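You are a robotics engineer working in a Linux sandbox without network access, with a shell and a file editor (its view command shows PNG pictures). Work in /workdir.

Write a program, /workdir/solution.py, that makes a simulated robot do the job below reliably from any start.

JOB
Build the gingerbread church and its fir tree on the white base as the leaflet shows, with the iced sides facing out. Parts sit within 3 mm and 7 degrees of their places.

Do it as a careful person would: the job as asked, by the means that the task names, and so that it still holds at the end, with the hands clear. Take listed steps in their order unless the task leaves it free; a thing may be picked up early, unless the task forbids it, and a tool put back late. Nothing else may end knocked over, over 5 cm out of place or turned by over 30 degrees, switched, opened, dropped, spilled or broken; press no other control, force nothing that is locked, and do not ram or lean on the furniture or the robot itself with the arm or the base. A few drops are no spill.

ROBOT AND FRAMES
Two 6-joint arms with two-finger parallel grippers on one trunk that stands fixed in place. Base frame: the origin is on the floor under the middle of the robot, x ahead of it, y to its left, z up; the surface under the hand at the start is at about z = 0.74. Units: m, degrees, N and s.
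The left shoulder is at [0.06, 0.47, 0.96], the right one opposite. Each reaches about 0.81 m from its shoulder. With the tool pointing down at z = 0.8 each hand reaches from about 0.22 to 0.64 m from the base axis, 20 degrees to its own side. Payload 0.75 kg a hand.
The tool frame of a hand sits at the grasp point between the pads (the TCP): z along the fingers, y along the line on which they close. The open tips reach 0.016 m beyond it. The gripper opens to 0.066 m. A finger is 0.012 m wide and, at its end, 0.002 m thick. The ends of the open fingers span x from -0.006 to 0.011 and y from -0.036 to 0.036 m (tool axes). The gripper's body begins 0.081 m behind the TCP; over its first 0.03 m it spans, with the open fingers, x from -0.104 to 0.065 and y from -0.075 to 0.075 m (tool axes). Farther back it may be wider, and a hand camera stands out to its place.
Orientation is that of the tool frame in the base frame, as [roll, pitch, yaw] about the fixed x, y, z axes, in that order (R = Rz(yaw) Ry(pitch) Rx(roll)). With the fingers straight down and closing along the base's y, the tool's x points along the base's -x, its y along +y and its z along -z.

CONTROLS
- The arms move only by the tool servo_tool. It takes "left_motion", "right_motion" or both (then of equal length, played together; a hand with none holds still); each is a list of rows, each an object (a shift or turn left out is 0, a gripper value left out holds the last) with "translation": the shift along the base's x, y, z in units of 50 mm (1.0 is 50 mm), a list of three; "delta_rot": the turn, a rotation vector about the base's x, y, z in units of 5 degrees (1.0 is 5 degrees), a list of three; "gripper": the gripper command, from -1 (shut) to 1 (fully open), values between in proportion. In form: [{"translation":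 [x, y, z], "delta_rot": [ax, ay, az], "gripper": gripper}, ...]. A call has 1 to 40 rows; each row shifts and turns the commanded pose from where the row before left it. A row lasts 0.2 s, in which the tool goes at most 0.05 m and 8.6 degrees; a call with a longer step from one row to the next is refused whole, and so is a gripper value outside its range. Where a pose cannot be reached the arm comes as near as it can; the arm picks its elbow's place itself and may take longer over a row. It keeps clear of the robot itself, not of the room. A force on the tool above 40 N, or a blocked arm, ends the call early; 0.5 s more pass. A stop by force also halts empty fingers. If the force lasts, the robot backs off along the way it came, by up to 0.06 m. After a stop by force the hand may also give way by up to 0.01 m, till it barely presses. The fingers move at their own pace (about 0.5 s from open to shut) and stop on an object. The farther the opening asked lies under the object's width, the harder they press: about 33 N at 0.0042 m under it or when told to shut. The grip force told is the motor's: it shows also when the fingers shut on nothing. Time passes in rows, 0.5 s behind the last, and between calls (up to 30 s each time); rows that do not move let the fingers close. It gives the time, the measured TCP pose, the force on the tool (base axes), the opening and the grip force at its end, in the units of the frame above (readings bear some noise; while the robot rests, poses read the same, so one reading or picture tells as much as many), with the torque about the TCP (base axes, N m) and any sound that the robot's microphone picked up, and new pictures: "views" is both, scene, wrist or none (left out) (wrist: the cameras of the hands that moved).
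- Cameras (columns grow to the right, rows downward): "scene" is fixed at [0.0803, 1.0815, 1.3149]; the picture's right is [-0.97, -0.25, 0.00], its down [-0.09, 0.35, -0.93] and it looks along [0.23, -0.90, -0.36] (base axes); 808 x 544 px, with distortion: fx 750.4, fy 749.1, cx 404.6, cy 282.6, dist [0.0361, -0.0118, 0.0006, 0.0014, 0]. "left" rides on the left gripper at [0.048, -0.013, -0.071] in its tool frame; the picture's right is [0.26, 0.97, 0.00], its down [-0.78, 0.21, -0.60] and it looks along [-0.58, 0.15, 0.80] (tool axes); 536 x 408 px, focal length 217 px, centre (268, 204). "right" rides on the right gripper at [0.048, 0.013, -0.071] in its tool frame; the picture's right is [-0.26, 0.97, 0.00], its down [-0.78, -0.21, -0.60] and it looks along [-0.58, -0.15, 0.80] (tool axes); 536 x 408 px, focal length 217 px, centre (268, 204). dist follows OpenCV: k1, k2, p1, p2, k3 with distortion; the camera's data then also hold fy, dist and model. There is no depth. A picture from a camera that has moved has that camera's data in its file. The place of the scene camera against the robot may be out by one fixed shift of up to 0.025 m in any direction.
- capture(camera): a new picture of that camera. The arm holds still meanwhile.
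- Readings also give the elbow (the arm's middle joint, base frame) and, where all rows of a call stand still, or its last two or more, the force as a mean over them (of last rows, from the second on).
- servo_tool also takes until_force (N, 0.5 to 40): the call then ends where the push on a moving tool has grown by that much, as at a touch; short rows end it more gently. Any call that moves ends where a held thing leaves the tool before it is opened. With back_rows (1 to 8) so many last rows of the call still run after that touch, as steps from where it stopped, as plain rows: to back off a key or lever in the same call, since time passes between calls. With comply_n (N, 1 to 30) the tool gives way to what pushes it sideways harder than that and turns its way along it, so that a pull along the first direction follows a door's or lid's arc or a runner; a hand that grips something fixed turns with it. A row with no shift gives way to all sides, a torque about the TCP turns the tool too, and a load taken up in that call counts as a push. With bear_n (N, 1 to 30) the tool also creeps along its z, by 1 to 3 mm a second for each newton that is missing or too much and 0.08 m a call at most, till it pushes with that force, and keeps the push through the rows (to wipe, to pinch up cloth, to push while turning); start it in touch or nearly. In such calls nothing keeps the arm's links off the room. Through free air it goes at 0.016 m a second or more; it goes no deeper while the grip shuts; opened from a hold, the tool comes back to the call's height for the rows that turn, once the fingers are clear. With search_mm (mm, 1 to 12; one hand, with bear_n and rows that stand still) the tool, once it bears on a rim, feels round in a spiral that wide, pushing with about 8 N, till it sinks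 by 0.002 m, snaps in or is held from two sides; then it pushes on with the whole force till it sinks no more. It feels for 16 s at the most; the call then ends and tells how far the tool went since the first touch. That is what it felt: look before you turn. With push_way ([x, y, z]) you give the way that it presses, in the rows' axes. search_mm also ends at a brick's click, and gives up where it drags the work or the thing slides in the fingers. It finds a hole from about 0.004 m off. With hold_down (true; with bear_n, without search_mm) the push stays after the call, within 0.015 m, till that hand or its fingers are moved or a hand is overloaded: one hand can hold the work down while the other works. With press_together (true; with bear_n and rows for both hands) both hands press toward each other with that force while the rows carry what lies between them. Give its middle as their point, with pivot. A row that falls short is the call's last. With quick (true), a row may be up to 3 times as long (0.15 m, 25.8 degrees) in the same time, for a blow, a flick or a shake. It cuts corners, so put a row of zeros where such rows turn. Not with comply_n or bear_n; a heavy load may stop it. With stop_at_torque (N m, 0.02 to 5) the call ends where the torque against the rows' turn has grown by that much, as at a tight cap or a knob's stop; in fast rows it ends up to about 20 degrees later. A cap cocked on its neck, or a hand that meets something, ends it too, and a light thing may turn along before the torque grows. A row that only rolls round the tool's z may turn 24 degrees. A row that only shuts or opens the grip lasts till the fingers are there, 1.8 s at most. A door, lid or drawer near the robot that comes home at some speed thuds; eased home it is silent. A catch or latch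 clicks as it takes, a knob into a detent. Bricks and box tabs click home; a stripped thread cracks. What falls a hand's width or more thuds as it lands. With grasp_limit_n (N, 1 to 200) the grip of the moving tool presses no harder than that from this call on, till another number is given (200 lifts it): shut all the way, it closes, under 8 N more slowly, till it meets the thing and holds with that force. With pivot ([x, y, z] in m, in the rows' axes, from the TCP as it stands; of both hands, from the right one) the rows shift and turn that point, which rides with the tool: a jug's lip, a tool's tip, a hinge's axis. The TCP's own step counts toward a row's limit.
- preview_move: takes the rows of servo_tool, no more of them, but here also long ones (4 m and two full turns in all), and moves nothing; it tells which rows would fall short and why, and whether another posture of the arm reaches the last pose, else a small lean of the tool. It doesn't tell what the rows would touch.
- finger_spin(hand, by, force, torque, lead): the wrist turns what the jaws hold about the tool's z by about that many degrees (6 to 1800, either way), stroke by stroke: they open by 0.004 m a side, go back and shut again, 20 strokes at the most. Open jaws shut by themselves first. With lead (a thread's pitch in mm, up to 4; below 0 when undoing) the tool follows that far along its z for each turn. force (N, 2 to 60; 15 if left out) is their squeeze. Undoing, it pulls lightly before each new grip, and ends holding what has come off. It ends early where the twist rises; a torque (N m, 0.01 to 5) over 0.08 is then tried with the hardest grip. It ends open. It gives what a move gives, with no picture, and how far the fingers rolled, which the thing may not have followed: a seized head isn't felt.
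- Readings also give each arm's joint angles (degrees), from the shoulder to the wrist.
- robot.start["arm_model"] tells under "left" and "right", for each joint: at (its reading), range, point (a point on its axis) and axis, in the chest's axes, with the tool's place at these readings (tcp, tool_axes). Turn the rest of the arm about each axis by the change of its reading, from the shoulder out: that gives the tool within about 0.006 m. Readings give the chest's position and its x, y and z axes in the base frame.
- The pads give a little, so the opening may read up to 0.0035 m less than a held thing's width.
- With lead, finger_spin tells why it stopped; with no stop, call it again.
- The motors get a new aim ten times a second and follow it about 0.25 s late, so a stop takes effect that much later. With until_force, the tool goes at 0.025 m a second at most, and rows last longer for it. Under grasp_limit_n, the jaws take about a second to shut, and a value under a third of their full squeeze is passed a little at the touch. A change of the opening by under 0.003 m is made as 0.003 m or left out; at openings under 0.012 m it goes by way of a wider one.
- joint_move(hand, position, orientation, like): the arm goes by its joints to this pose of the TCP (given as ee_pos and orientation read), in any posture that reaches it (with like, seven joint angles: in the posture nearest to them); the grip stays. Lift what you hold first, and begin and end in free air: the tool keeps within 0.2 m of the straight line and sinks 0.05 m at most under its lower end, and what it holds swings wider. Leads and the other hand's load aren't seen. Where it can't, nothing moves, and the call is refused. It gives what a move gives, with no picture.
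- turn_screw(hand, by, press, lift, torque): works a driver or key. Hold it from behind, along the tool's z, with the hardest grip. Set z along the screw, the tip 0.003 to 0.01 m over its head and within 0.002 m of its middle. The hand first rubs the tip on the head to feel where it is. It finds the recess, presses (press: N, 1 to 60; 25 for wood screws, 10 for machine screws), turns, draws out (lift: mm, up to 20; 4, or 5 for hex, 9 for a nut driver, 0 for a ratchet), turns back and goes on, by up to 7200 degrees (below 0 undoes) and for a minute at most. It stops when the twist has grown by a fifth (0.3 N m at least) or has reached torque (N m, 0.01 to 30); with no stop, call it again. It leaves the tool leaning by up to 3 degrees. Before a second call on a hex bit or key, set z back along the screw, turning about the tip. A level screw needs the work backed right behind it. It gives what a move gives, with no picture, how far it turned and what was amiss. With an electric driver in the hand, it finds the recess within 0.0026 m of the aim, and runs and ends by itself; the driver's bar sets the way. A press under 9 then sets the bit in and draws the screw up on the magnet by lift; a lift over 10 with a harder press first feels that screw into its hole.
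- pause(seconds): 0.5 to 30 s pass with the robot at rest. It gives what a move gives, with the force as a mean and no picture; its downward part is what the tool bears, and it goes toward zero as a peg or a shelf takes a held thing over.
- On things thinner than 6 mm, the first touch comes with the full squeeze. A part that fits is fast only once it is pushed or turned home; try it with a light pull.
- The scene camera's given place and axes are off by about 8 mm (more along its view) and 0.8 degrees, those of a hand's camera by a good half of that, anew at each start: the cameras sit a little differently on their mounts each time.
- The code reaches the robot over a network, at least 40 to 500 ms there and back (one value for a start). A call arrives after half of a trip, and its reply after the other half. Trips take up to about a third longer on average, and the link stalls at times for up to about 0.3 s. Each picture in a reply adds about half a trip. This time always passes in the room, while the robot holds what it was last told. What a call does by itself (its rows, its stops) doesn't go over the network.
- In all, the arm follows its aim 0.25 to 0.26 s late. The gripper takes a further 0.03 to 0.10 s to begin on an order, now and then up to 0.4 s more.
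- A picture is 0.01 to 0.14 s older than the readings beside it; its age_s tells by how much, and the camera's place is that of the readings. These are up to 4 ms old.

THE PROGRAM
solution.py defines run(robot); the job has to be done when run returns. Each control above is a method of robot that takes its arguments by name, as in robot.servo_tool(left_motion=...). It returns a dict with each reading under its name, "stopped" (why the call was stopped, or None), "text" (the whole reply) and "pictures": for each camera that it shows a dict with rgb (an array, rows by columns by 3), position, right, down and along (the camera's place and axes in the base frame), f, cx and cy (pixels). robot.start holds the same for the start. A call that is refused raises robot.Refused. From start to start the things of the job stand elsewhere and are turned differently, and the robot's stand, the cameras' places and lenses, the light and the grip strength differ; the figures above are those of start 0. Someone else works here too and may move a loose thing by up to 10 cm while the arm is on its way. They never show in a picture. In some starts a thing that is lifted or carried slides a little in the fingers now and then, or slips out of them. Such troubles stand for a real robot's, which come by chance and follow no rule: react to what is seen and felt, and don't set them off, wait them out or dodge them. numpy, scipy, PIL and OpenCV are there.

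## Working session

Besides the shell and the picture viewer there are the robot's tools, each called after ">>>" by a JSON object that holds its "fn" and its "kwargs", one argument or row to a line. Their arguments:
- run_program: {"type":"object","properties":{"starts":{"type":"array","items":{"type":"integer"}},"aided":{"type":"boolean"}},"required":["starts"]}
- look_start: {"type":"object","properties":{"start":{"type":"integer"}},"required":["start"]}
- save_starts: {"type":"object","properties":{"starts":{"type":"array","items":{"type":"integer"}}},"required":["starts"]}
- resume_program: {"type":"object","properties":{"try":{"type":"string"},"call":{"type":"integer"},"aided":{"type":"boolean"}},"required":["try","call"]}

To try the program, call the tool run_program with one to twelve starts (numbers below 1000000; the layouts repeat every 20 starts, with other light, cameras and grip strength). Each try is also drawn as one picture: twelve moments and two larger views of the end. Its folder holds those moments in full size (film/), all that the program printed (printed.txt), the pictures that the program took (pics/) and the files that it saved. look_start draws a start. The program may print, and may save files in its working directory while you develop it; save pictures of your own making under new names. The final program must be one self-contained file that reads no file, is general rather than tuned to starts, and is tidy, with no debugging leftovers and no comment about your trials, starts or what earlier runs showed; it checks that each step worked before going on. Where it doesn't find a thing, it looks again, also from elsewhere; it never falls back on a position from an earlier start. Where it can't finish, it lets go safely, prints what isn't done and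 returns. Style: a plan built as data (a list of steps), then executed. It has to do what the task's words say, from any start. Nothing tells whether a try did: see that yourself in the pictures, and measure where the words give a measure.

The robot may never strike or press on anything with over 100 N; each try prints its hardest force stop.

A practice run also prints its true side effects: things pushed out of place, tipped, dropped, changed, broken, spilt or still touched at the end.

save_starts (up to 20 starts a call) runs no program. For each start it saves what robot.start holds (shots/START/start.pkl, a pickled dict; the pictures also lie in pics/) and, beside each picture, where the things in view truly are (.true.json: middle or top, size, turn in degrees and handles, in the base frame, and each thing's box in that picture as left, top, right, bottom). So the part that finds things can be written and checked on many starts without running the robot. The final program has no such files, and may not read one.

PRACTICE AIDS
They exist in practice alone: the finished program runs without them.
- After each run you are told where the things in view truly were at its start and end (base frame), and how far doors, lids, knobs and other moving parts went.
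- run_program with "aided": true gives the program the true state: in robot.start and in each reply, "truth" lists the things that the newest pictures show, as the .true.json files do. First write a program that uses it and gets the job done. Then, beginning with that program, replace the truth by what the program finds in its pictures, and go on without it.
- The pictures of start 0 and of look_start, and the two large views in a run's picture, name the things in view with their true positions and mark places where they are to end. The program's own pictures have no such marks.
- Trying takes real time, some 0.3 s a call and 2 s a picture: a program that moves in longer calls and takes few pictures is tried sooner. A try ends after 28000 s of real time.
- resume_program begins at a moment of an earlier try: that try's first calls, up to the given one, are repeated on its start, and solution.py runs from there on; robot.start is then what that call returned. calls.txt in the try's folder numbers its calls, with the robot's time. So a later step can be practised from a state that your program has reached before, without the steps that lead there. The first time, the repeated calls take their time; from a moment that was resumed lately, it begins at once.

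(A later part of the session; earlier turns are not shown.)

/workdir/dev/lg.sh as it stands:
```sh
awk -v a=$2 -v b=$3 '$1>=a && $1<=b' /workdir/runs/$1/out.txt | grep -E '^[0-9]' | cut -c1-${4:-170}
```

>>> {"fn": "run_program", "kwargs": {
  "starts": [60,61,63,65,73,15],
  "aided": true
}}

```text
start 60: the program ran to its end; ended at 180 s after 54 calls; force stops 1, the hardest at 45 N; side effects: church fir top is still touched; church tower front is still touched; church spire top is still touched; picture: runs/037_start60/film.png
truly, at the start (base frame, m): gingerbread gable wall middle [0.53, -0.27, 0.802], turned -90.0 degrees; gingerbread gable wall middle [0.53, -0.415, 0.802], turned -90.0 degrees; gingerbread long wall middle [0.44, -0.285, 0.785], turned -90.0 degrees; gingerbread long wall middle [0.44, -0.425, 0.785], turned -90.0 degrees; gingerbread narrow tower wall middle [0.53, 0.34, 0.813], turned -90.0 degrees; gingerbread narrow tower wall middle [0.53, 0.255, 0.813], turned -90.0 degrees; gingerbread wide tower wall middle [0.53, 0.165, 0.813], turned -90.0 degrees; gingerbread wide tower wall middle [0.425, 0.325, 0.813], turned -90.0 degrees; gingerbread spire foot middle [0.425, 0.17, 0.779], turned -90.0 degrees; gingerbread spire top middle [0.425, 0.245, 0.804], turned -90.0 degrees; gingerbread fir tree foot middle [0.315, 0.21, 0.777], turned -90.0 degrees; gingerbread fir tree top middle [0.315, 0.31, 0.787], turned -90.0 degrees; gingerbread roof middle [0.3, -0.15, 0.762], turned -90.0 degrees; gingerbread roof middle [0.3, 0.04, 0.762], turned -90.0 degrees; peppermint stick middle [0.295, -0.38, 0.763], turned -90.0 degrees; gingerbread tower lid middle [0.38, -0.345, 0.757], turned 160.0 degrees
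truly, at the end (base frame, m): gingerbread gable wall middle [0.53, -0.27, 0.802], turned -90.0 degrees; gingerbread gable wall middle [0.53, -0.415, 0.802], turned -90.0 degrees; gingerbread long wall middle [0.44, -0.285, 0.785], turned -90.0 degrees; gingerbread long wall middle [0.44, -0.425, 0.785], turned -90.0 degrees; gingerbread narrow tower wall middle [0.53, 0.34, 0.813], turned -90.0 degrees; gingerbread narrow tower wall middle [0.535, 0.255, 0.813], turned -90.0 degrees; gingerbread wide tower wall middle [0.53, 0.165, 0.813], turned -90.0 degrees; gingerbread wide tower wall middle [0.427, 0.325, 0.814], turned -90.0 degrees; gingerbread spire foot middle [0.425, 0.17, 0.779], turned -90.0 degrees; gingerbread spire top middle [0.431, 0.245, 0.804], turned -90.0 degrees; gingerbread fir tree foot middle [0.315, 0.21, 0.777], turned -90.0 degrees; gingerbread fir tree top middle [0.301, 0.269, 0.851], turned -95.0 degrees; gingerbread roof middle [0.3, -0.15, 0.762], turned -90.0 degrees; gingerbread roof middle [0.3, 0.04, 0.762], turned -90.0 degrees; peppermint stick middle [0.295, -0.38, 0.763], turned -90.0 degrees; gingerbread tower lid middle [0.38, -0.345, 0.757], turned 160.0 degrees

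start 61: the program ran to its end; ended at 377 s after 140 calls; force stops 0; side effects: none; picture: runs/037_start61/film.png
truly, at the start (base frame, m): gingerbread gable wall middle [0.48, -0.17, 0.802], turned -90.0 degrees; gingerbread gable wall middle [0.48, -0.315, 0.802], turned -90.0 degrees; gingerbread long wall middle [0.39, -0.185, 0.785], turned -90.0 degrees; gingerbread long wall middle [0.39, -0.325, 0.785], turned -90.0 degrees; gingerbread narrow tower wall middle [0.48, 0.44, 0.813], turned -90.0 degrees; gingerbread narrow tower wall middle [0.48, 0.355, 0.813], turned -90.0 degrees; gingerbread wide tower wall middle [0.48, 0.265, 0.813], turned -90.0 degrees; gingerbread wide tower wall middle [0.375, 0.425, 0.813], turned -90.0 degrees; gingerbread spire foot middle [0.375, 0.27, 0.779], turned -90.0 degrees; gingerbread spire top middle [0.375, 0.345, 0.804], turned -90.0 degrees; gingerbread fir tree foot middle [0.265, 0.31, 0.777], turned -90.0 degrees; gingerbread fir tree top middle [0.265, 0.41, 0.787], turned -90.0 degrees; gingerbread roof middle [0.25, -0.05, 0.762], turned -90.0 degrees; gingerbread roof middle [0.25, 0.14, 0.762], turned -90.0 degrees; peppermint stick middle [0.245, -0.28, 0.763], turned -90.0 degrees; gingerbread tower lid middle [0.331, -0.229, 0.757], turned 100.0 degrees
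truly, at the end (base frame, m): gingerbread gable wall middle [0.48, -0.17, 0.802], turned -90.0 degrees; gingerbread gable wall middle [0.48, -0.315, 0.802], turned -90.0 degrees; gingerbread long wall middle [0.39, -0.185, 0.785], turned -90.0 degrees; gingerbread long wall middle [0.39, -0.325, 0.785], turned -90.0 degrees; gingerbread narrow tower wall middle [0.48, 0.44, 0.813], turned -90.0 degrees; gingerbread narrow tower wall middle [0.48, 0.355, 0.813], turned -90.0 degrees; gingerbread wide tower wall middle [0.48, 0.265, 0.813], turned -90.0 degrees; gingerbread wide tower wall middle [0.375, 0.425, 0.813], turned -90.0 degrees; gingerbread spire foot middle [0.375, 0.27, 0.779], turned -90.0 degrees; gingerbread spire top middle [0.375, 0.345, 0.804], turned -90.0 degrees; gingerbread fir tree foot middle [0.265, 0.31, 0.777], turned -90.0 degrees; gingerbread fir tree top middle [0.303, 0.407, 0.761], turned -96.0 degrees; gingerbread roof middle [0.25, -0.05, 0.762], turned -90.0 degrees; gingerbread roof middle [0.25, 0.14, 0.762], turned -90.0 degrees; peppermint stick middle [0.245, -0.281, 0.763], turned -90.0 degrees; gingerbread tower lid middle [0.331, -0.229, 0.757], turned 100.0 degrees

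start 63: the program ran to its end; ended at 564 s after 170 calls; force stops 0; side effects: church fir top broken; picture: runs/037_start63/film.png
truly, at the start (base frame, m): gingerbread gable wall middle [0.53, -0.32, 0.802], turned -90.0 degrees; gingerbread gable wall middle [0.53, -0.465, 0.802], turned -90.0 degrees; gingerbread long wall middle [0.44, -0.335, 0.785], turned -90.0 degrees; gingerbread long wall middle [0.44, -0.475, 0.785], turned -90.0 degrees; gingerbread narrow tower wall middle [0.53, 0.29, 0.813], turned -90.0 degrees; gingerbread narrow tower wall middle [0.53, 0.205, 0.813], turned -90.0 degrees; gingerbread wide tower wall middle [0.53, 0.115, 0.813], turned -90.0 degrees; gingerbread wide tower wall middle [0.425, 0.275, 0.813], turned -90.0 degrees; gingerbread spire foot middle [0.425, 0.12, 0.779], turned -90.0 degrees; gingerbread spire top middle [0.425, 0.195, 0.804], turned -90.0 degrees; gingerbread fir tree foot middle [0.315, 0.16, 0.777], turned -90.0 degrees; gingerbread fir tree top middle [0.315, 0.26, 0.787], turned -90.0 degrees; gingerbread roof middle [0.3, -0.2, 0.762], turned -90.0 degrees; gingerbread roof middle [0.3, -0.01, 0.762], turned -90.0 degrees; peppermint stick middle [0.295, -0.43, 0.763], turned -90.0 degrees; gingerbread tower lid middle [0.37, -0.452, 0.757], turned -167.0 degrees
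truly, at the end (base frame, m): gingerbread gable wall middle [0.529, -0.32, 0.802], turned -90.0 degrees; gingerbread gable wall middle [0.529, -0.465, 0.802], turned -90.0 degrees; gingerbread long wall middle [0.439, -0.335, 0.785], turned -90.0 degrees; gingerbread long wall middle [0.439, -0.475, 0.785], turned -90.0 degrees; gingerbread narrow tower wall middle [0.53, 0.29, 0.813], turned -90.0 degrees; gingerbread narrow tower wall middle [0.53, 0.205, 0.813], turned -90.0 degrees; gingerbread wide tower wall middle [0.53, 0.115, 0.813], turned -90.0 degrees; gingerbread wide tower wall middle [0.425, 0.275, 0.813], turned -90.0 degrees; gingerbread spire foot middle [0.425, 0.12, 0.779], turned -90.0 degrees; gingerbread spire top middle [0.425, 0.195, 0.804], turned -90.0 degrees; gingerbread fir tree foot middle [0.315, 0.16, 0.777], turned -90.0 degrees; gingerbread fir tree top middle [0.355, 0.264, 0.76], turned -81.0 degrees; gingerbread roof middle [0.3, -0.2, 0.762], turned -90.0 degrees; gingerbread roof middle [0.3, -0.01, 0.762], turned -90.0 degrees; peppermint stick middle [0.293, -0.431, 0.763], turned -90.0 degrees; gingerbread tower lid middle [0.369, -0.452, 0.757], turned -167.0 degrees

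start 65: the program ran to its end; ended at 773 s after 358 calls; force stops 0; side effects: none; picture: runs/037_start65/film.png
truly, at the start (base frame, m): gingerbread gable wall middle [0.58, -0.22, 0.802], turned -90.0 degrees; gingerbread gable wall middle [0.58, -0.365, 0.802], turned -90.0 degrees; gingerbread long wall middle [0.49, -0.235, 0.785], turned -90.0 degrees; gingerbread long wall middle [0.49, -0.375, 0.785], turned -90.0 degrees; gingerbread narrow tower wall middle [0.58, 0.39, 0.813], turned -90.0 degrees; gingerbread narrow tower wall middle [0.58, 0.305, 0.813], turned -90.0 degrees; gingerbread wide tower wall middle [0.58, 0.215, 0.813], turned -90.0 degrees; gingerbread wide tower wall middle [0.475, 0.375, 0.813], turned -90.0 degrees; gingerbread spire foot middle [0.475, 0.22, 0.779], turned -90.0 degrees; gingerbread spire top middle [0.475, 0.295, 0.804], turned -90.0 degrees; gingerbread fir tree foot middle [0.365, 0.26, 0.777], turned -90.0 degrees; gingerbread fir tree top middle [0.365, 0.36, 0.787], turned -90.0 degrees; gingerbread roof middle [0.35, -0.1, 0.762], turned -90.0 degrees; gingerbread roof middle [0.35, 0.09, 0.762], turned -90.0 degrees; peppermint stick middle [0.345, -0.33, 0.763], turned -90.0 degrees; gingerbread tower lid middle [0.408, -0.316, 0.757], turned -141.0 degrees
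truly, at the end (base frame, m): gingerbread gable wall middle [0.58, -0.22, 0.802], turned -90.0 degrees; gingerbread gable wall middle [0.58, -0.365, 0.802], turned -90.0 degrees; gingerbread long wall middle [0.49, -0.235, 0.785], turned -90.0 degrees; gingerbread long wall middle [0.49, -0.375, 0.785], turned -90.0 degrees; gingerbread narrow tower wall middle [0.581, 0.39, 0.813], turned -90.0 degrees; gingerbread narrow tower wall middle [0.581, 0.305, 0.813], turned -90.0 degrees; gingerbread wide tower wall middle [0.581, 0.215, 0.813], turned -90.0 degrees; gingerbread wide tower wall middle [0.476, 0.375, 0.813], turned -90.0 degrees; gingerbread spire foot middle [0.476, 0.22, 0.779], turned -90.0 degrees; gingerbread spire top middle [0.476, 0.295, 0.804], turned -90.0 degrees; gingerbread fir tree foot middle [0.366, 0.26, 0.777], turned -90.0 degrees; gingerbread fir tree top middle [0.366, 0.36, 0.787], turned 89.0 degrees; gingerbread roof middle [0.35, -0.1, 0.762], turned -90.0 degrees; gingerbread roof middle [0.351, 0.09, 0.762], turned -90.0 degrees; peppermint stick middle [0.345, -0.33, 0.763], turned -90.0 degrees; gingerbread tower lid middle [0.408, -0.316, 0.757], turned -141.0 degrees

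start 73: the program ran to its end; ended at 582 s after 259 calls; force stops 0; side effects: church base is still touched; church fir top is still touched; picture: runs/037_start73/film.png
truly, at the start (base frame, m): gingerbread gable wall middle [0.58, -0.32, 0.802], turned -90.0 degrees; gingerbread gable wall middle [0.58, -0.465, 0.802], turned -90.0 degrees; gingerbread long wall middle [0.49, -0.335, 0.785], turned -90.0 degrees; gingerbread long wall middle [0.49, -0.475, 0.785], turned -90.0 degrees; gingerbread narrow tower wall middle [0.58, 0.29, 0.813], turned -90.0 degrees; gingerbread narrow tower wall middle [0.58, 0.205, 0.813], turned -90.0 degrees; gingerbread wide tower wall middle [0.58, 0.115, 0.813], turned -90.0 degrees; gingerbread wide tower wall middle [0.475, 0.275, 0.813], turned -90.0 degrees; gingerbread spire foot middle [0.475, 0.12, 0.779], turned -90.0 degrees; gingerbread spire top middle [0.475, 0.195, 0.804], turned -90.0 degrees; gingerbread fir tree foot middle [0.365, 0.16, 0.777], turned -90.0 degrees; gingerbread fir tree top middle [0.365, 0.26, 0.787], turned -90.0 degrees; gingerbread roof middle [0.35, -0.2, 0.762], turned -90.0 degrees; gingerbread roof middle [0.35, -0.01, 0.762], turned -90.0 degrees; peppermint stick middle [0.345, -0.43, 0.763], turned -90.0 degrees; gingerbread tower lid middle [0.408, -0.449, 0.757], turned 142.0 degrees
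truly, at the end (base frame, m): gingerbread gable wall middle [0.513, -0.187, 0.802], turned -89.0 degrees; gingerbread gable wall middle [0.514, -0.331, 0.802], turned -89.0 degrees; gingerbread long wall middle [0.423, -0.202, 0.785], turned -89.0 degrees; gingerbread long wall middle [0.424, -0.342, 0.785], turned -90.0 degrees; gingerbread narrow tower wall middle [0.508, 0.423, 0.813], turned -89.0 degrees; gingerbread narrow tower wall middle [0.509, 0.338, 0.813], turned -90.0 degrees; gingerbread wide tower wall middle [0.509, 0.248, 0.813], turned -90.0 degrees; gingerbread wide tower wall middle [0.403, 0.408, 0.813], turned -90.0 degrees; gingerbread spire foot middle [0.404, 0.252, 0.779], turned -90.0 degrees; gingerbread spire top middle [0.404, 0.328, 0.804], turned -90.0 degrees; gingerbread fir tree foot middle [0.298, 0.333, 0.778], turned 44.0 degrees; gingerbread fir tree top middle [0.406, 0.11, 0.772], turned 166.0 degrees; gingerbread roof middle [0.283, -0.069, 0.762], turned -89.0 degrees; gingerbread roof middle [0.28, 0.121, 0.762], turned -89.0 degrees; peppermint stick middle [0.279, -0.299, 0.763], turned -90.0 degrees; gingerbread tower lid middle [0.346, -0.317, 0.757], turned 143.0 degrees

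start 15: the program ran to its end; ended at 203 s after 69 calls; force stops 1, the hardest at 40 N; side effects: church fir top is still touched; church spire top is still touched; picture: runs/037_start15/film.png
truly, at the start (base frame, m): gingerbread gable wall middle [0.53, -0.27, 0.802], turned -90.0 degrees; gingerbread gable wall middle [0.53, -0.415, 0.802], turned -90.0 degrees; gingerbread long wall middle [0.44, -0.285, 0.785], turned -90.0 degrees; gingerbread long wall middle [0.44, -0.425, 0.785], turned -90.0 degrees; gingerbread narrow tower wall middle [0.53, 0.34, 0.813], turned -90.0 degrees; gingerbread narrow tower wall middle [0.53, 0.255, 0.813], turned -90.0 degrees; gingerbread wide tower wall middle [0.53, 0.165, 0.813], turned -90.0 degrees; gingerbread wide tower wall middle [0.425, 0.325, 0.813], turned -90.0 degrees; gingerbread spire foot middle [0.425, 0.17, 0.779], turned -90.0 degrees; gingerbread spire top middle [0.425, 0.245, 0.804], turned -90.0 degrees; gingerbread fir tree foot middle [0.315, 0.21, 0.777], turned -90.0 degrees; gingerbread fir tree top middle [0.315, 0.31, 0.787], turned -90.0 degrees; gingerbread roof middle [0.3, -0.15, 0.762], turned -90.0 degrees; gingerbread roof middle [0.3, 0.04, 0.762], turned -90.0 degrees; peppermint stick middle [0.295, -0.38, 0.763], turned -90.0 degrees; gingerbread tower lid middle [0.37, -0.351, 0.757], turned -100.0 degrees
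truly, at the end (base frame, m): gingerbread gable wall middle [0.53, -0.27, 0.802], turned -90.0 degrees; gingerbread gable wall middle [0.53, -0.415, 0.802], turned -90.0 degrees; gingerbread long wall middle [0.44, -0.285, 0.785], turned -90.0 degrees; gingerbread long wall middle [0.44, -0.425, 0.785], turned -90.0 degrees; gingerbread narrow tower wall middle [0.53, 0.34, 0.813], turned -90.0 degrees; gingerbread narrow tower wall middle [0.535, 0.255, 0.813], turned -90.0 degrees; gingerbread wide tower wall middle [0.53, 0.165, 0.813], turned -90.0 degrees; gingerbread wide tower wall middle [0.425, 0.325, 0.813], turned -90.0 degrees; gingerbread spire foot middle [0.425, 0.17, 0.779], turned -90.0 degrees; gingerbread spire top middle [0.43, 0.245, 0.804], turned -90.0 degrees; gingerbread fir tree foot middle [0.315, 0.21, 0.777], turned -90.0 degrees; gingerbread fir tree top middle [0.295, 0.269, 0.853], turned -95.0 degrees; gingerbread roof middle [0.3, -0.15, 0.762], turned -90.0 degrees; gingerbread roof middle [0.3, 0.04, 0.762], turned -90.0 degrees; peppermint stick middle [0.295, -0.38, 0.763], turned -90.0 degrees; gingerbread tower lid middle [0.37, -0.351, 0.757], turned -100.0 degrees
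```

```bash
cd /workdir; for r in runs/037_*; do echo == $r; bash dev/lg.sh $(basename $r) 0 999 200 | grep -E "CYCLE|shut|STOP|FAIL|HELD|DONE" | cut -c1-150 | sed 's/fir tree top/ftt/g; s/peppermint stick/stick/g; s/the commanded pose.*//; s/stopped in//'; done
```

```text
== runs/037_start15
13 CYCLE ftt 3.10
19 shut 3.10 7.10 9.90
21 HELD ftt 3.10 7.10 10.90 7.10 10.80 [-1.38 0.81 8.54 | 0.79 3.00 1.72] [-1.31 0.85 8.43 | 0.64 2.88 1.41]
35 DONE ftt 3.10 [-0.74 -0.72 -1.34 | -0.78 0.03 -0.22]
35 CYCLE ftt 1.35
38 shut 1.35 7.60 4.80
40 HELD ftt 1.35 7.60 4.80 7.60 4.60 [0.53 0.20 -1.70 | -0.11 -0.74 0.28] [0.52 0.15 -1.32 | -0.00 -0.87 0.83]
57 DONE ftt 1.35 [-2.25 -0.78 1.70 | -0.19 1.91 -0.00]
57 FAIL ftt 1.35 the ftt is not where it was
61 CYCLE ftt 2.20
65 shut 2.20 45.50 5.30
67 HELD ftt 2.20 45.50 5.90 45.50 5.40 [-0.00 0.49 0.06 | -0.79 -0.34 0.43] [-0.01 0.51 -0.05 | -0.86 -0.17 0.44]
68 STOP True  row 14 (left hand): the force on the tool passed its limit at 40 N (the readings are from after the stop); 
68 FAIL ftt 2.20 the left arm was stopped
68 FAIL stick 3.30 the stick cannot be brought to its place by either arm
== runs/037_start60
12 CYCLE ftt 3.10
15 shut 3.10 7.30 11.00
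17 HELD ftt 3.10 7.30 10.60 7.30 10.50 [-1.68 0.07 -0.56 | -0.14 0.01 -0.08] [-3.16 0.36 4.14 | -0.08 0.37 1.14]
38 DONE ftt 3.10 [4.10 0.33 -0.21 | 0.95 -5.41 -1.63]
38 FAIL ftt 3.10 the ftt is not where it was
42 CYCLE ftt 1.35
46 STOP False  row 2 (left hand): the held thing left the tool; 
46 shut 1.35 46.30 0.20
48 shut 1.76 45.90 2.80
50 shut 1.92 45.80 3.10
52 HELD ftt 1.35 45.80 2.90 45.80 3.40 [-0.92 0.48 0.75 | -0.56 -0.36 0.13] [-0.94 0.47 0.68 | -0.66 -0.12 0.11]
53 STOP True  row 14 (left hand): the force on the tool passed its limit at 45 N (the readings are from after the stop); 
53 FAIL ftt 1.35 the left arm was stopped
53 FAIL stick 3.30 the stick cannot be brought to its place by either arm
== runs/037_start61
12 CYCLE ftt 3.10
15 shut 3.10 6.90 21.50
17 HELD ftt 3.10 6.70 21.90 6.70 21.10 [-0.47 0.05 0.23 | 0.04 -0.75 0.18] [-2.21 0.72 6.14 | 0.50 -0.39 1.54]
29 DONE ftt 3.10 [-5.57 -3.48 1.20 | -3.41 3.43 -1.69]
29 FAIL ftt 3.10 the ftt is not where it was
33 FAIL ftt 1.35 the ftt cannot be brought to its place by either arm
37 FAIL ftt 2.20 the ftt cannot be brought to its place by either arm
41 FAIL ftt 3.10 the ftt cannot be brought to its place by either arm
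45 FAIL ftt 1.35 the ftt cannot be brought to its place by either arm
49 FAIL ftt 2.20 the ftt cannot be brought to its place by either arm
53 CYCLE stick 3.30
56 shut 3.30 8.50 17.00
58 HELD stick 3.30 8.50 17.10 8.50 17.70 [-0.94 0.10 -2.28 | -0.06 -0.72 0.10] [-0.62 0.09 -2.11 | -0.11 -0.76 0.17]
66 DONE stick 3.30 [-1.54 0.93 1.27 | 1.61 0.61 -0.27]
66 CYCLE stick 1.75
69 shut 1.75 8.50 13.80
71 HELD stick 1.75 8.50 13.70 8.50 13.70 [0.55 0.03 0.31 | -0.16 -1.12 0.35] [0.72 0.01 0.32 | -0.26 -1.32 0.36]
82 DONE stick 1.75 [-1.29 0.46 -0.14 | 0.33 0.05 -0.30]
82 CYCLE stick 2.50
86 shut 2.50 8.50 15.10
88 HELD stick 2.50 8.50 14.60 8.50 14.10 [0.07 -0.01 -0.85 | -0.08 -0.25 0.03] [0.22 -0.03 -0.85 | -0.11 -0.32 0.10]
97 DONE stick 2.50 [-0.44 -0.59 -0.05 | 0.44 0.63 -0.13]
97 CYCLE stick 3.30
101 shut 3.30 8.50 15.40
103 HELD stick 3.30 8.50 15.40 8.50 15.50 [0.23 -0.01 -0.17 | -0.05 -0.54 0.14] [0.36 -0.02 -0.14 | -0.03 -0.72 0.19]
114 DONE stick 3.30 [-0.32 -0.07 0.12 | 0.42 0.42 -0.32]
114 CYCLE stick 1.75
117 shut 1.75 8.70 13.60
119 HELD stick 1.75 8.70 13.40 8.70 13.50 [-1.38 -0.04 0.60 | -0.13 -1.08 0.15] [-1.30 -0.07 0.59 | -0.19 -1.23 0.18]
127 DONE stick 1.75 [-2.41 0.59 0.59 | 1.15 0.76 -0.34]
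127 CYCLE stick 2.50
130 shut 2.50 8.50 14.90
132 HELD stick 2.50 8.50 15.50 8.50 15.30 [-0.13 -0.02 -1.01 | -0.12 -0.57 0.17] [-0.05 -0.04 -0.99 | -0.12 -0.72 0.22]
140 DONE stick 2.50 [-1.66 -0.23 0.12 | 0.20 -0.06 -0.41]
== runs/037_start63
13 CYCLE ftt 3.10
16 shut 3.10 6.40 8.10
18 HELD ftt 3.10 6.40 8.30 6.40 8.50 [-0.55 -0.19 -0.20 | 0.11 -0.42 -0.20] [-1.15 -0.25 1.31 | -1.06 -0.55 0.19]
31 DONE ftt 3.10 [-4.40 -1.30 2.02 | -0.50 11.29 -1.54]
31 CYCLE ftt 1.35
37 shut 1.35 5.70 23.90
39 HELD ftt 1.35 5.70 23.90 5.70 24.00 [0.55 -0.12 3.09 | -0.25 0.50 0.02] [4.00 0.38 19.43 | -1.57 -5.90 1.21]
48 DONE ftt 1.35 [0.43 -0.92 -3.82 | -0.37 -0.24 0.08]
48 FAIL ftt 1.35 the ftt is not where it was
52 CYCLE ftt 2.20
56 STOP False  row 3 (left hand): the held thing left the tool; 
56 shut 2.20 45.10 0.60
58 shut 2.64 44.70 1.50
60 shut 2.96 44.20 2.50
62 STOP False  row 2 (left hand): the held thing left the tool; 
62 shut 3.16 43.80 0.50
63 FAIL ftt 2.20 the ftt was not between the fingers
72 FAIL ftt 3.10 the ftt cannot be brought to its place by either arm
84 CYCLE stick 3.30
88 shut 3.30 7.90 19.80
90 HELD stick 3.30 7.90 19.60 7.90 19.90 [-0.51 0.53 1.14 | -0.00 -2.12 -0.25] [-0.47 0.42 1.01 | 0.11 -2.15 -0.31]
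100 DONE stick 3.30 [-0.36 1.32 -0.50 | -0.51 -1.56 0.20]
100 CYCLE stick 1.75
104 shut 1.75 8.80 4.20
106 HELD stick 1.75 8.80 4.40 8.80 4.00 [1.14 0.30 0.23 | -0.03 -0.16 0.02] [0.94 0.29 0.36 | 0.08 -0.22 -0.03]
115 DONE stick 1.75 [0.10 1.19 -0.19 | 0.03 -0.25 0.07]
115 CYCLE stick 2.50
118 shut 2.50 7.90 18.60
120 STOP True  row 1 (right hand): the held thing left the tool; 
120 FAIL stick 2.50 the stick slipped out of the fingers
123 CYCLE stick 3.30
126 shut 3.30 7.70 17.60
128 HELD stick 3.30 7.70 18.20 7.70 17.90 [-0.05 0.11 -0.54 | 0.13 -1.43 0.19] [0.09 0.08 -0.48 | 0.26 -1.69 0.05]
138 DONE stick 3.30 [-0.90 0.27 0.37 | -0.23 -1.83 0.22]
138 CYCLE stick 1.75
141 shut 1.75 8.80 4.20
143 HELD stick 1.75 8.80 3.80 8.80 4.20 [-0.90 0.05 -1.54 | 0.00 0.40 0.06] [-1.04 0.05 -1.59 | 0.04 0.48 0.00]
152 DONE stick 1.75 [-0.99 0.97 0.24 | 0.20 -0.09 0.09]
152 CYCLE stick 2.50
155 STOP False  row 3 (right hand): the held thing left the tool; 
155 shut 2.50 10.60 0.00
157 shut 3.08 8.40 7.00
159 HELD stick 2.50 8.40 6.70 8.40 7.10 [-0.24 0.10 -0.37 | 0.11 -0.02 -0.03] [-0.03 0.06 0.29 | 0.27 -0.97 -0.11]
170 DONE stick 2.50 [-1.03 1.04 0.07 | 0.92 -0.57 0.05]
== runs/037_start65
12 CYCLE ftt 3.10
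16 shut 3.10 6.30 25.50
18 HELD ftt 3.10 6.30 24.90 6.30 24.70 [-4.02 0.42 8.83 | 0.69 1.33 1.57] [-3.98 0.47 8.78 | 0.70 1.12 1.71]
29 DONE ftt 3.10 [1.16 1.53 -0.48 | 1.30 -1.31 -1.24]
29 CYCLE ftt 1.35
32 STOP False  row 2 (left hand): the held thing left the tool; 
32 shut 1.35 7.30 3.80
34 HELD ftt 1.35 7.30 3.10 7.30 3.50 [-2.27 0.07 5.33 | 0.43 -1.33 1.68] [-2.71 0.09 6.37 | 0.80 -1.16 2.52]
44 DONE ftt 1.35 [4.77 1.97 -2.25 | 2.97 -4.87 -1.34]
44 CYCLE ftt 2.20
49 shut 2.20 6.30 22.70
51 HELD ftt 2.20 6.30 23.10 6.30 22.50 [-5.77 -0.19 7.67 | 0.68 6.92 2.59] [-5.70 0.32 8.63 | -0.19 3.10 1.81]
136 FAIL ftt 2.20 the ftt does not go into its place
220 CYCLE ftt 3.10
224 shut 3.10 6.60 10.00
226 HELD ftt 3.10 6.60 9.90 6.60 9.20 [-1.72 0.46 5.89 | 0.59 1.98 1.36] [-1.98 0.61 6.75 | 0.88 2.17 1.93]
238 DONE ftt 3.10 [-7.66 -1.56 -0.48 | -3.05 17.15 -1.71]
238 CYCLE ftt 1.35
241 shut 1.35 6.90 2.20
243 shut 1.59 6.90 3.20
245 HELD ftt 1.35 6.90 3.30 6.90 3.20 [1.01 -0.09 3.32 | 1.09 -4.10 5.96] [0.84 0.03 4.08 | 0.95 -4.12 5.86]
255 DONE ftt 1.35 [1.88 1.54 -6.24 | 8.84 -1.25 0.75]
255 CYCLE ftt 2.20
258 shut 2.20 5.90 26.50
260 HELD ftt 2.20 5.90 26.50 5.90 26.20 [-0.10 -0.25 -1.15 | 0.07 0.75 -0.44] [-0.20 -0.18 -0.85 | -0.00 0.68 -0.68]
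269 DONE ftt 2.20 [-0.14 -1.20 -1.50 | -1.29 -0.20 -0.14]
269 CYCLE stick 3.30
272 shut 3.30 8.30 21.60
274 HELD stick 3.30 8.30 21.40 8.30 21.60 [-0.29 -0.27 0.19 | -0.02 0.03 0.25] [-0.30 -0.32 0.27 | -0.04 0.02 0.29]
283 DONE stick 3.30 [-0.17 0.09 -0.58 | 0.02 1.02 -0.12]
283 CYCLE stick 1.75
286 STOP False  row 3 (right hand): the held thing left the tool; 
286 shut 1.75 9.60 2.20
288 shut 2.06 9.20 6.70
290 HELD stick 1.75 9.20 6.90 9.20 6.70 [-0.38 -0.20 -1.27 | 0.12 -0.95 -0.21] [-0.36 -0.22 -1.32 | 0.09 -0.90 -0.19]
299 DONE stick 1.75 [0.66 -0.28 0.22 | 0.04 0.51 0.10]
299 CYCLE stick 2.50
302 shut 2.50 8.60 17.50
304 HELD stick 2.50 8.60 17.90 8.60 17.50 [0.31 -0.21 0.12 | -0.07 0.41 0.03] [0.24 -0.22 0.14 | -0.19 0.46 -0.01]
313 DONE stick 2.50 [0.53 0.57 0.28 | 0.07 -0.19 0.16]
313 CYCLE stick 3.30
317 shut 3.30 8.30 19.70
319 HELD stick 3.30 8.30 19.20 8.30 18.80 [-0.98 -0.10 -1.46 | -0.02 -0.10 -0.00] [-0.93 -0.10 -1.42 | -0.05 -0.19 -0.04]
328 DONE stick 3.30 [-0.45 0.45 0.22 | 0.43 0.70 0.03]
328 CYCLE stick 1.75
331 STOP False  row 3 (right hand): the held thing left the tool; 
331 shut 1.75 9.60 2.10
333 shut 2.07 8.60 17.70
335 HELD stick 1.75 8.60 17.50 8.60 17.40 [-0.47 -0.10 0.10 | -0.05 0.10 0.15] [-0.42 -0.09 0.06 | -0.08 0.15 0.19]
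344 DONE stick 1.75 [-1.70 0.69 0.42 | 0.56 1.47 -0.17]
344 CYCLE stick 2.50
347 shut 2.50 9.20 7.70
349 HELD stick 2.50 9.20 7.20 9.20 7.20 [-0.46 -0.07 -0.68 | -0.06 -0.32 0.02] [-0.48 -0.08 -0.64 | -0.12 -0.30 0.05]
358 DONE stick 2.50 [0.60 0.28 0.23 | 0.26 1.16 -0.24]
== runs/037_start73
20 CYCLE ftt 1.35
24 shut 1.35 7.80 5.70
26 HELD ftt 1.35 7.50 5.40 7.50 5.20 [3.27 -0.14 10.58 | 0.63 -5.89 2.79] [0.90 0.29 10.38 | -0.61 -3.79 2.84]
54 DONE ftt 1.35 [-0.77 0.24 2.85 | -0.36 -0.05 -0.21]
54 FAIL ftt 1.35 the ftt is not where it was
58 CYCLE ftt 2.20
61 STOP False  row 2 (left hand): the held thing left the tool; 
61 shut 2.20 42.50 23.40
63 HELD ftt 2.20 42.50 24.30 42.50 23.80 [-2.52 1.19 5.95 | -0.34 -2.23 0.10] [-2.55 1.23 6.05 | -0.40 -2.05 0.08]
64 STOP True None time: 191.2
64 FAIL ftt 2.20 the left arm was stopped
65 STOP True None time: 192.7
72 FAIL ftt 3.10 the ftt cannot be brought to its place by either arm
76 CYCLE ftt 1.35
82 STOP False  row 2 (left hand): the held thing left the tool; 
82 shut 1.35 45.20 4.90
84 STOP True None time: 251.6
84 FAIL ftt 1.35 the left arm was stopped
92 CYCLE ftt 2.20
97 STOP False  row 2 (left hand): the held thing left the tool; 
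97 shut 2.20 42.50 23.40
99 HELD ftt 2.20 42.50 24.30 42.50 23.60 [-2.76 0.74 3.15 | 0.39 0.55 0.89] [-2.88 0.82 3.31 | 0.24 -0.36 0.80]
100 STOP True None time: 300.7
100 FAIL ftt 2.20 the left arm was stopped
101 STOP True None time: 303.2
180 FAIL stick 1.75 the stick cannot be brought to its place by either arm
```

```bash
cd /workdir && bash dev/lg.sh 037_start73 20 56 150; echo; bash dev/lg.sh 037_start61 12 31 150
```

```text
20 #21 l t79/250 wide tower wall 335 0.82 1384 0.99 | 0.81
20 seen narrow tower wall [593.7 305.7 753.7] [-0. -0.  1.] 745 0.81 287
20 CYCLE fir tree top 1.35
21 #22 l t92/277 fir tree top 178 0.79 1039 0.99 | 0.73 0.79 0.93 0.87
22 #23 l t96/285 fir tree top 230 0.66 1598 1.00 | 0.83 0.66 0.74 0.73
22 grasp [1.04 -1.08 1.01 | 0.04 0.03 -0.25]
24 shut 1.35 7.80 5.70
25 #24 l t102/304 fir tree top 121 0.69 984 0.96 | 0.82 0.46 0.54 0.69 TAKEN [3.68 -0.52 9.41 | 0.87 -5.71 2.48]
26 #25 l t106/315 fir tree top 104 0.60 911 0.96 | 0.89 0.32 0.60 TAKEN [-2.35 0.24 -1.07 | -1.32 1.94 -0.38] 0.59
26 HELD fir tree top 1.35 7.50 5.40 7.50 5.20 [3.27 -0.14 10.58 | 0.63 -5.89 2.79] [0.90 0.29 10.38 | -0.61 -3.79 2.84]
27 #26 l t110/327 fir tree top 115 0.79 918 0.99 | 0.79 0.79 0.84 0.57
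29 hover [-1.9  0.1 -0.8] [-2.   0.6  3.3]
30 hover [ 0.6  0.  -1.3] [-0.3  0.3 -1.4]
31 peck 0 [ 0. -0.] [0.46 0.18 8.67 | -0.05 -0.12 0.07] 8.50 [ 0.9 -0.2  3.1] 5.50
32 peck 0 [ 0. -0.] [-0.11 0.82 5.13 | 0.08 0.18 0.18] 5.17 [-0.5 -0.7  2.7] 4.70
33 peck 0 [ 0. -0.] [-1.76 3.58 2.01 | 0.41 0.31 0.10] -1.88 [0.9 0.8 9.6] 6.00
34 #27 l t119/354 fir tree top 100 0.57 846 0.97 | 0.84 0.36 0.49 0.57 TAKEN [0.65 0.09 -4.01 | 0.12 -2.49 -0.24]
35 #28 l t121/364 fir tree top 97 0.57 821 0.96 | 0.82 0.57 0.47 0.33
35 seen [2.87 3.97 4.61 | 0.33 -2.30 0.92]
36 hover [ 1.  -1.9 -0.2] [-4.9  6.3  2.1]
37 hover [ 0.7 -1.3  1.1] [ 7.9 -5.8 -5.1]
38 peck 1 [-0.1 -0.1] [-1.97 0.28 3.49 | -0.08 0.45 -0.05] 1.10 [-3.1  2.1  9.1] 5.60
39 #29 l t127/383 fir tree top 92 0.76 858 0.98 | 0.85 0.76 0.76 0.67
39 seen [-1.86 -0.46 3.62 | -0.81 0.24 -0.67]
40 hover [-0.2 -0.3 -0.2] [ 2.4 -2.7 -5.4]
41 peck 2 [0.1 0.2] [-0.38 1.38 3.38 | 0.26 -0.00 -0.24] 0.12 [-0.2 -0.7  8.9] 5.70
42 #30 l t132/401 fir tree top 80 0.57 902 0.96 | 0.82 0.57 0.58 0.57
42 seen [-0.46 1.09 3.50 | -0.01 0.01 -0.21]
43 hover [ 1.5 -0.2  1. ] [ 1.2 -1.2 -5.4]
44 peck 3 [0.1 0.1] [-1.28 0.86 3.31 | -0.03 0.11 -0.11] 0.00 [-0.4 -0.4  9.1] 5.10
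45 #31 l t137/419 fir tree top 97 0.64 898 0.94 | 0.87 0.64 0.62 0.27
45 seen [-0.84 0.33 3.55 | -0.48 -0.06 -0.36]
46 hover [-0.4  0.7 -0.8] [ 5.1 -3.6 -5.7]
47 peck 4 [0.  0.3] [-0.88 0.15 3.22 | 0.01 0.16 -0.13] 0.05 [-1.7 -0.4  9.7] 5.20
48 #32 l t142/433 fir tree top 104 0.62 899 0.95 | 0.88 0.62 0.65 0.48
49 #33 l t144/443 fir tree top 107 0.64 912 0.92 | 0.88 0.64 0.62 0.44
49 seen [-0.43 -0.83 3.42 | -1.05 -0.96 -0.46]
50 hover [ 1.1 -1.   0.1] [ 1.6 -1.4 -5.2]
51 peck 5 [ 0.3 -0.5] [-1.01 0.74 3.08 | -0.07 0.10 -0.03] -0.08 [ 1.1 -1.8  9.5] 6.10
52 #34 l t149/458 fir tree top 105 0.58 958 0.86 | 0.85 0.58 0.53 0.56
52 seen [-0.67 0.28 2.98 | -0.36 -0.06 -0.23]
54 #35 l t153/471 fir tree top 157 0.03 1017 0.62 | 0.84 0.03 0.03 0.01
54 DONE fir tree top 1.35 [-0.77 0.24 2.85 | -0.36 -0.05 -0.21]
54 FAIL fir tree top 1.35 the fir tree top is not where it was
55 #36 l t158/479 fir tree foot 188 0.92 747 0.99 | 0.87
56 #37 l t160/483 fir tree foot 133 0.84 413 0.99 | 0.87

12 #13 l t28/53 base 489 0.92 6127 0.96 | 0.91
12 seen roof [249.4 142.1 749.3] [0. 0. 1.] 2605 0.85 0
12 seen peppermint stick [ 248.4 -277.5  762.3] [-0. -0.  1.] 409 0.84 0
12 seen roof [251.6 -48.2 749.1] [ 0. -0.  1.] 3553 0.89 0
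12 seen tower lid [ 333.8 -226.5  749.3] [-0. -0.  1.] 753 0.84 41
12 seen fir tree top [261.6 411.  749.3] [-0.  0.  1.] 599 0.89 290
12 seen fir tree foot [262.8 311.4 749.3] [0. 0. 1.] 486 0.87 153
12 seen spire foot [373.2 273.1 749.3] [-0. -0.  1.] 451 0.78 0
12 seen spire top [372.3 347.6 749.3] [-0. -0.  1.] 900 0.88 0
12 seen wide tower wall [477.7 269.1 749.3] [-0. -0.  1.] 1093 0.89 415
12 seen wide tower wall [372.  428.1 749.3] [ 0. -0.  1.] 1174 0.86 458
12 seen narrow tower wall [477.1 358.7 749.3] [0. 0. 1.] 1194 0.87 307
12 seen long wall [ 391.9 -320.6  749.3] [-0. -0.  1.] 1645 0.87 144
12 seen long wall [ 392.6 -181.9  749.3] [ 0. -0.  1.] 1088 0.85 208
12 seen narrow tower wall [474.3 442.6 749.3] [ 0. -0.  1.] 940 0.84 304
12 seen gable wall [ 482.2 -165.9  749.4] [ 0. -0.  1.] 1250 0.90 245
12 seen gable wall [176.3 339.3 749.3] [-0.  0.  1.] -153 0.14 0
12 seen gable wall [176.  342.6 749.3] [-0.  0.  1.] -149 0.15 0
12 seen gable wall [ 483.1 -310.9  749.3] [-0. -0.  1.] 1839 0.94 386
12 CYCLE fir tree top 3.10
13 #14 l t61/162 fir tree top 203 0.95 1288 1.00 | 0.79
14 #15 l t63/170 fir tree top 265 0.74 2217 0.99 | 0.78 0.74 0.49 0.51
14 grasp [-0.75 -0.08 0.62 | 0.27 0.03 -0.30]
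15 shut 3.10 6.90 21.50
16 #16 l t69/188 fir tree top 163 0.42 1213 0.98 | 0.82 0.42 0.38 0.45
17 #17 l t73/199 fir tree top 163 0.69 1181 0.98 | 0.92 0.42 0.46 0.69 TAKEN [-1.80 0.72 5.85 | 0.42 0.49 1.07]
17 HELD fir tree top 3.10 6.70 21.90 6.70 21.10 [-0.47 0.05 0.23 | 0.04 -0.75 0.18] [-2.21 0.72 6.14 | 0.50 -0.39 1.54]
18 #18 l t77/210 fir tree top 171 0.39 1195 0.98 | 0.78 0.39 0.46 0.46
20 hover [ 1.7 -1.5  2.2] [ 4.5 -2.8 -2.5]
21 hover [-1.7  0.8 -2.7] [-1.4  0.7  1.6]
22 hover [ 2.4 -0.1  1.7] [ 0.1 -0.3 -5.6]
23 hover [-1.1  0.9 -1.2] [ 1.6 -0.5  2.4]
24 peck 0 [ 0. -0.] [-0.72 -2.39 6.35 | -0.64 0.06 -0.10] 8.50 [ 0.2 -1.3  4.3] 21.10
25 peck 0 [ 0. -0.] [-0.78 -0.72 0.69 | -0.43 0.28 -0.22] -0.65 [-1.9 -0.1 18.1] 21.90
26 #19 l t87/240 fir tree top 165 0.36 1302 0.98 | 0.83 0.23 0.36 TAKEN [1.61 0.26 -0.12 | 2.61 2.68 1.59] 0.27
27 #20 l t90/251 fir tree top 163 0.36 1274 0.98 | 0.84 0.36 0.43 0.32
27 seen [-5.51 -3.38 1.29 | -3.40 3.41 -1.72]
29 #21 l t94/268 fir tree top 197 0.00 1349 0.26 | 0.83 0.00 0.25 0.19 0.00
29 DONE fir tree top 3.10 [-5.57 -3.48 1.20 | -3.41 3.43 -1.69]
29 FAIL fir tree top 3.10 the fir tree top is not where it was
30 #22 l t98/274 fir tree foot 125 0.86 573 0.97 | 0.85
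31 #23 l t100/279 fir tree foot 119 0.90 562 0.99 | 0.86
```

```bash
cd /workdir && for r in runs/036_* runs/034_* runs/029_*; do echo "== $r"; bash dev/lg.sh $(basename $r) 0 999 200 | awk '/STEP 14/{p=1} /STEP 15/{p=0} p' | awk '/shut/{q=1} q' | grep -E "fir tree top.*TAKEN" | sed 's/.*TAKEN/TAKEN/' | cut -c1-60 | paste -sd' '; done | paste - - | cut -c1-220; cat dev/v.py
```

```text
== runs/036_start60	TAKEN [-0.83 0.32 2.16 | 0.03 -0.45 0.10] 0.52
== runs/036_start61	TAKEN [-0.25 1.54 -0.15 | 0.12 0.02 -1.40] TAKEN [2.18 0.87 7.20 | 0.42 -10.63 -2.45] TAKEN [-0.02 -0.40 -0.07 | 0.04 0.05 -1.52] TAKEN [0.36 -0.32 -0.01 | -0.00 -0.01 -0.33] 0.81 TAKEN [-0.29 0.17 0.
== runs/036_start62	TAKEN [-1.41 0.09 3.52 | 0.62 0.80 2.55]
== runs/036_start63	TAKEN [-0.35 -0.03 1.77 | -0.61 -0.16 0.47] 0.29 TAKEN [-1.03 0.74 -5.86 | -0.01 0.89 1.17] TAKEN [0.32 1.19 -0.45 | 3.00 0.89 3.39] 0.45
== runs/036_start65	
== runs/036_start67	TAKEN [-1.55 0.04 5.15 | 0.75 0.82 2.78]
== runs/036_start68	TAKEN [-0.57 -0.35 0.15 | 0.55 0.56 2.59] 0.59
== runs/036_start73	TAKEN [-0.31 0.04 -0.00 | 0.00 -0.02 -1.26] 0.57
== runs/036_start74	TAKEN [-1.03 0.13 6.35 | 0.07 0.02 1.69]
== runs/036_start76	
== runs/036_start79	TAKEN [-1.98 0.46 5.15 | 0.47 0.88 1.09]
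== runs/036_start92	
== runs/034_start21	
== runs/034_start24	
== runs/034_start26	
== runs/034_start28	TAKEN [-1.23 0.34 4.39 | 0.29 0.51 0.95]
== runs/034_start31	TAKEN [-1.28 0.32 8.33 | -0.06 -0.41 0.80]
== runs/034_start35	TAKEN [-1.17 0.23 1.41 | 0.12 -0.12 0.24] 0.68
== runs/034_start36	TAKEN [-0.73 0.35 5.36 | -1.24 -1.04 -0.70] 0.91 0.42
== runs/034_start39	
== runs/029_start43	TAKEN [-1.13 -0.02 0.65 | -0.24 -0.30 -1.06] 0.32 TAKEN [-1.23 1.05 -5.88 | -0.53 0.90 0.77] 0.43
== runs/029_start49	
== runs/029_start53	
== runs/029_start72	
"""v.py RUN [-3] ids: overlays of logged looks"""
from harness import *
def load(run,i): return pickle.load(open(glob.glob(f'/workdir/runs/{run}')[0]+'/L/%03d.pkl'%i,'rb'))
class T:
    def __init__(s,sh,p): s.shape,s.pose=sh,p
if __name__=='__main__':
    a=sys.argv[2:]; three='-3' in a; ims=[]; run=sys.argv[1]
    for i in a:
        if i=='-3': continue
        if '_' in i: run=i; continue
        r=load(run,int(i)); v=r['view']; B=[(s.mesh,p) for s,p in r['things']]
        if three:
            d=Drawing(v.lens,r['cam'],B,3); m=Matches(v.rgb,v.hidden,v.lens,r['cam'],B,2,1,3,6000)
            im=v.rgb.copy(); good=(m.score>.62)&(np.abs(m.miss)<.6); p=np.rint(m.seen).astype(int); im[p[:,1],p[:,0]]=np.where(good[:,None],[0,255,0],np.where((m.score>.62)[:,None],[255,255,0],[255,0,255]))
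            ims+=[v.rgb,d.rgb.astype(np.uint8),im]
        else: ims.append(overlay(v,r['cam'],[T(*t) for t in r['things']]))
    mont(ims,cols=3)
```

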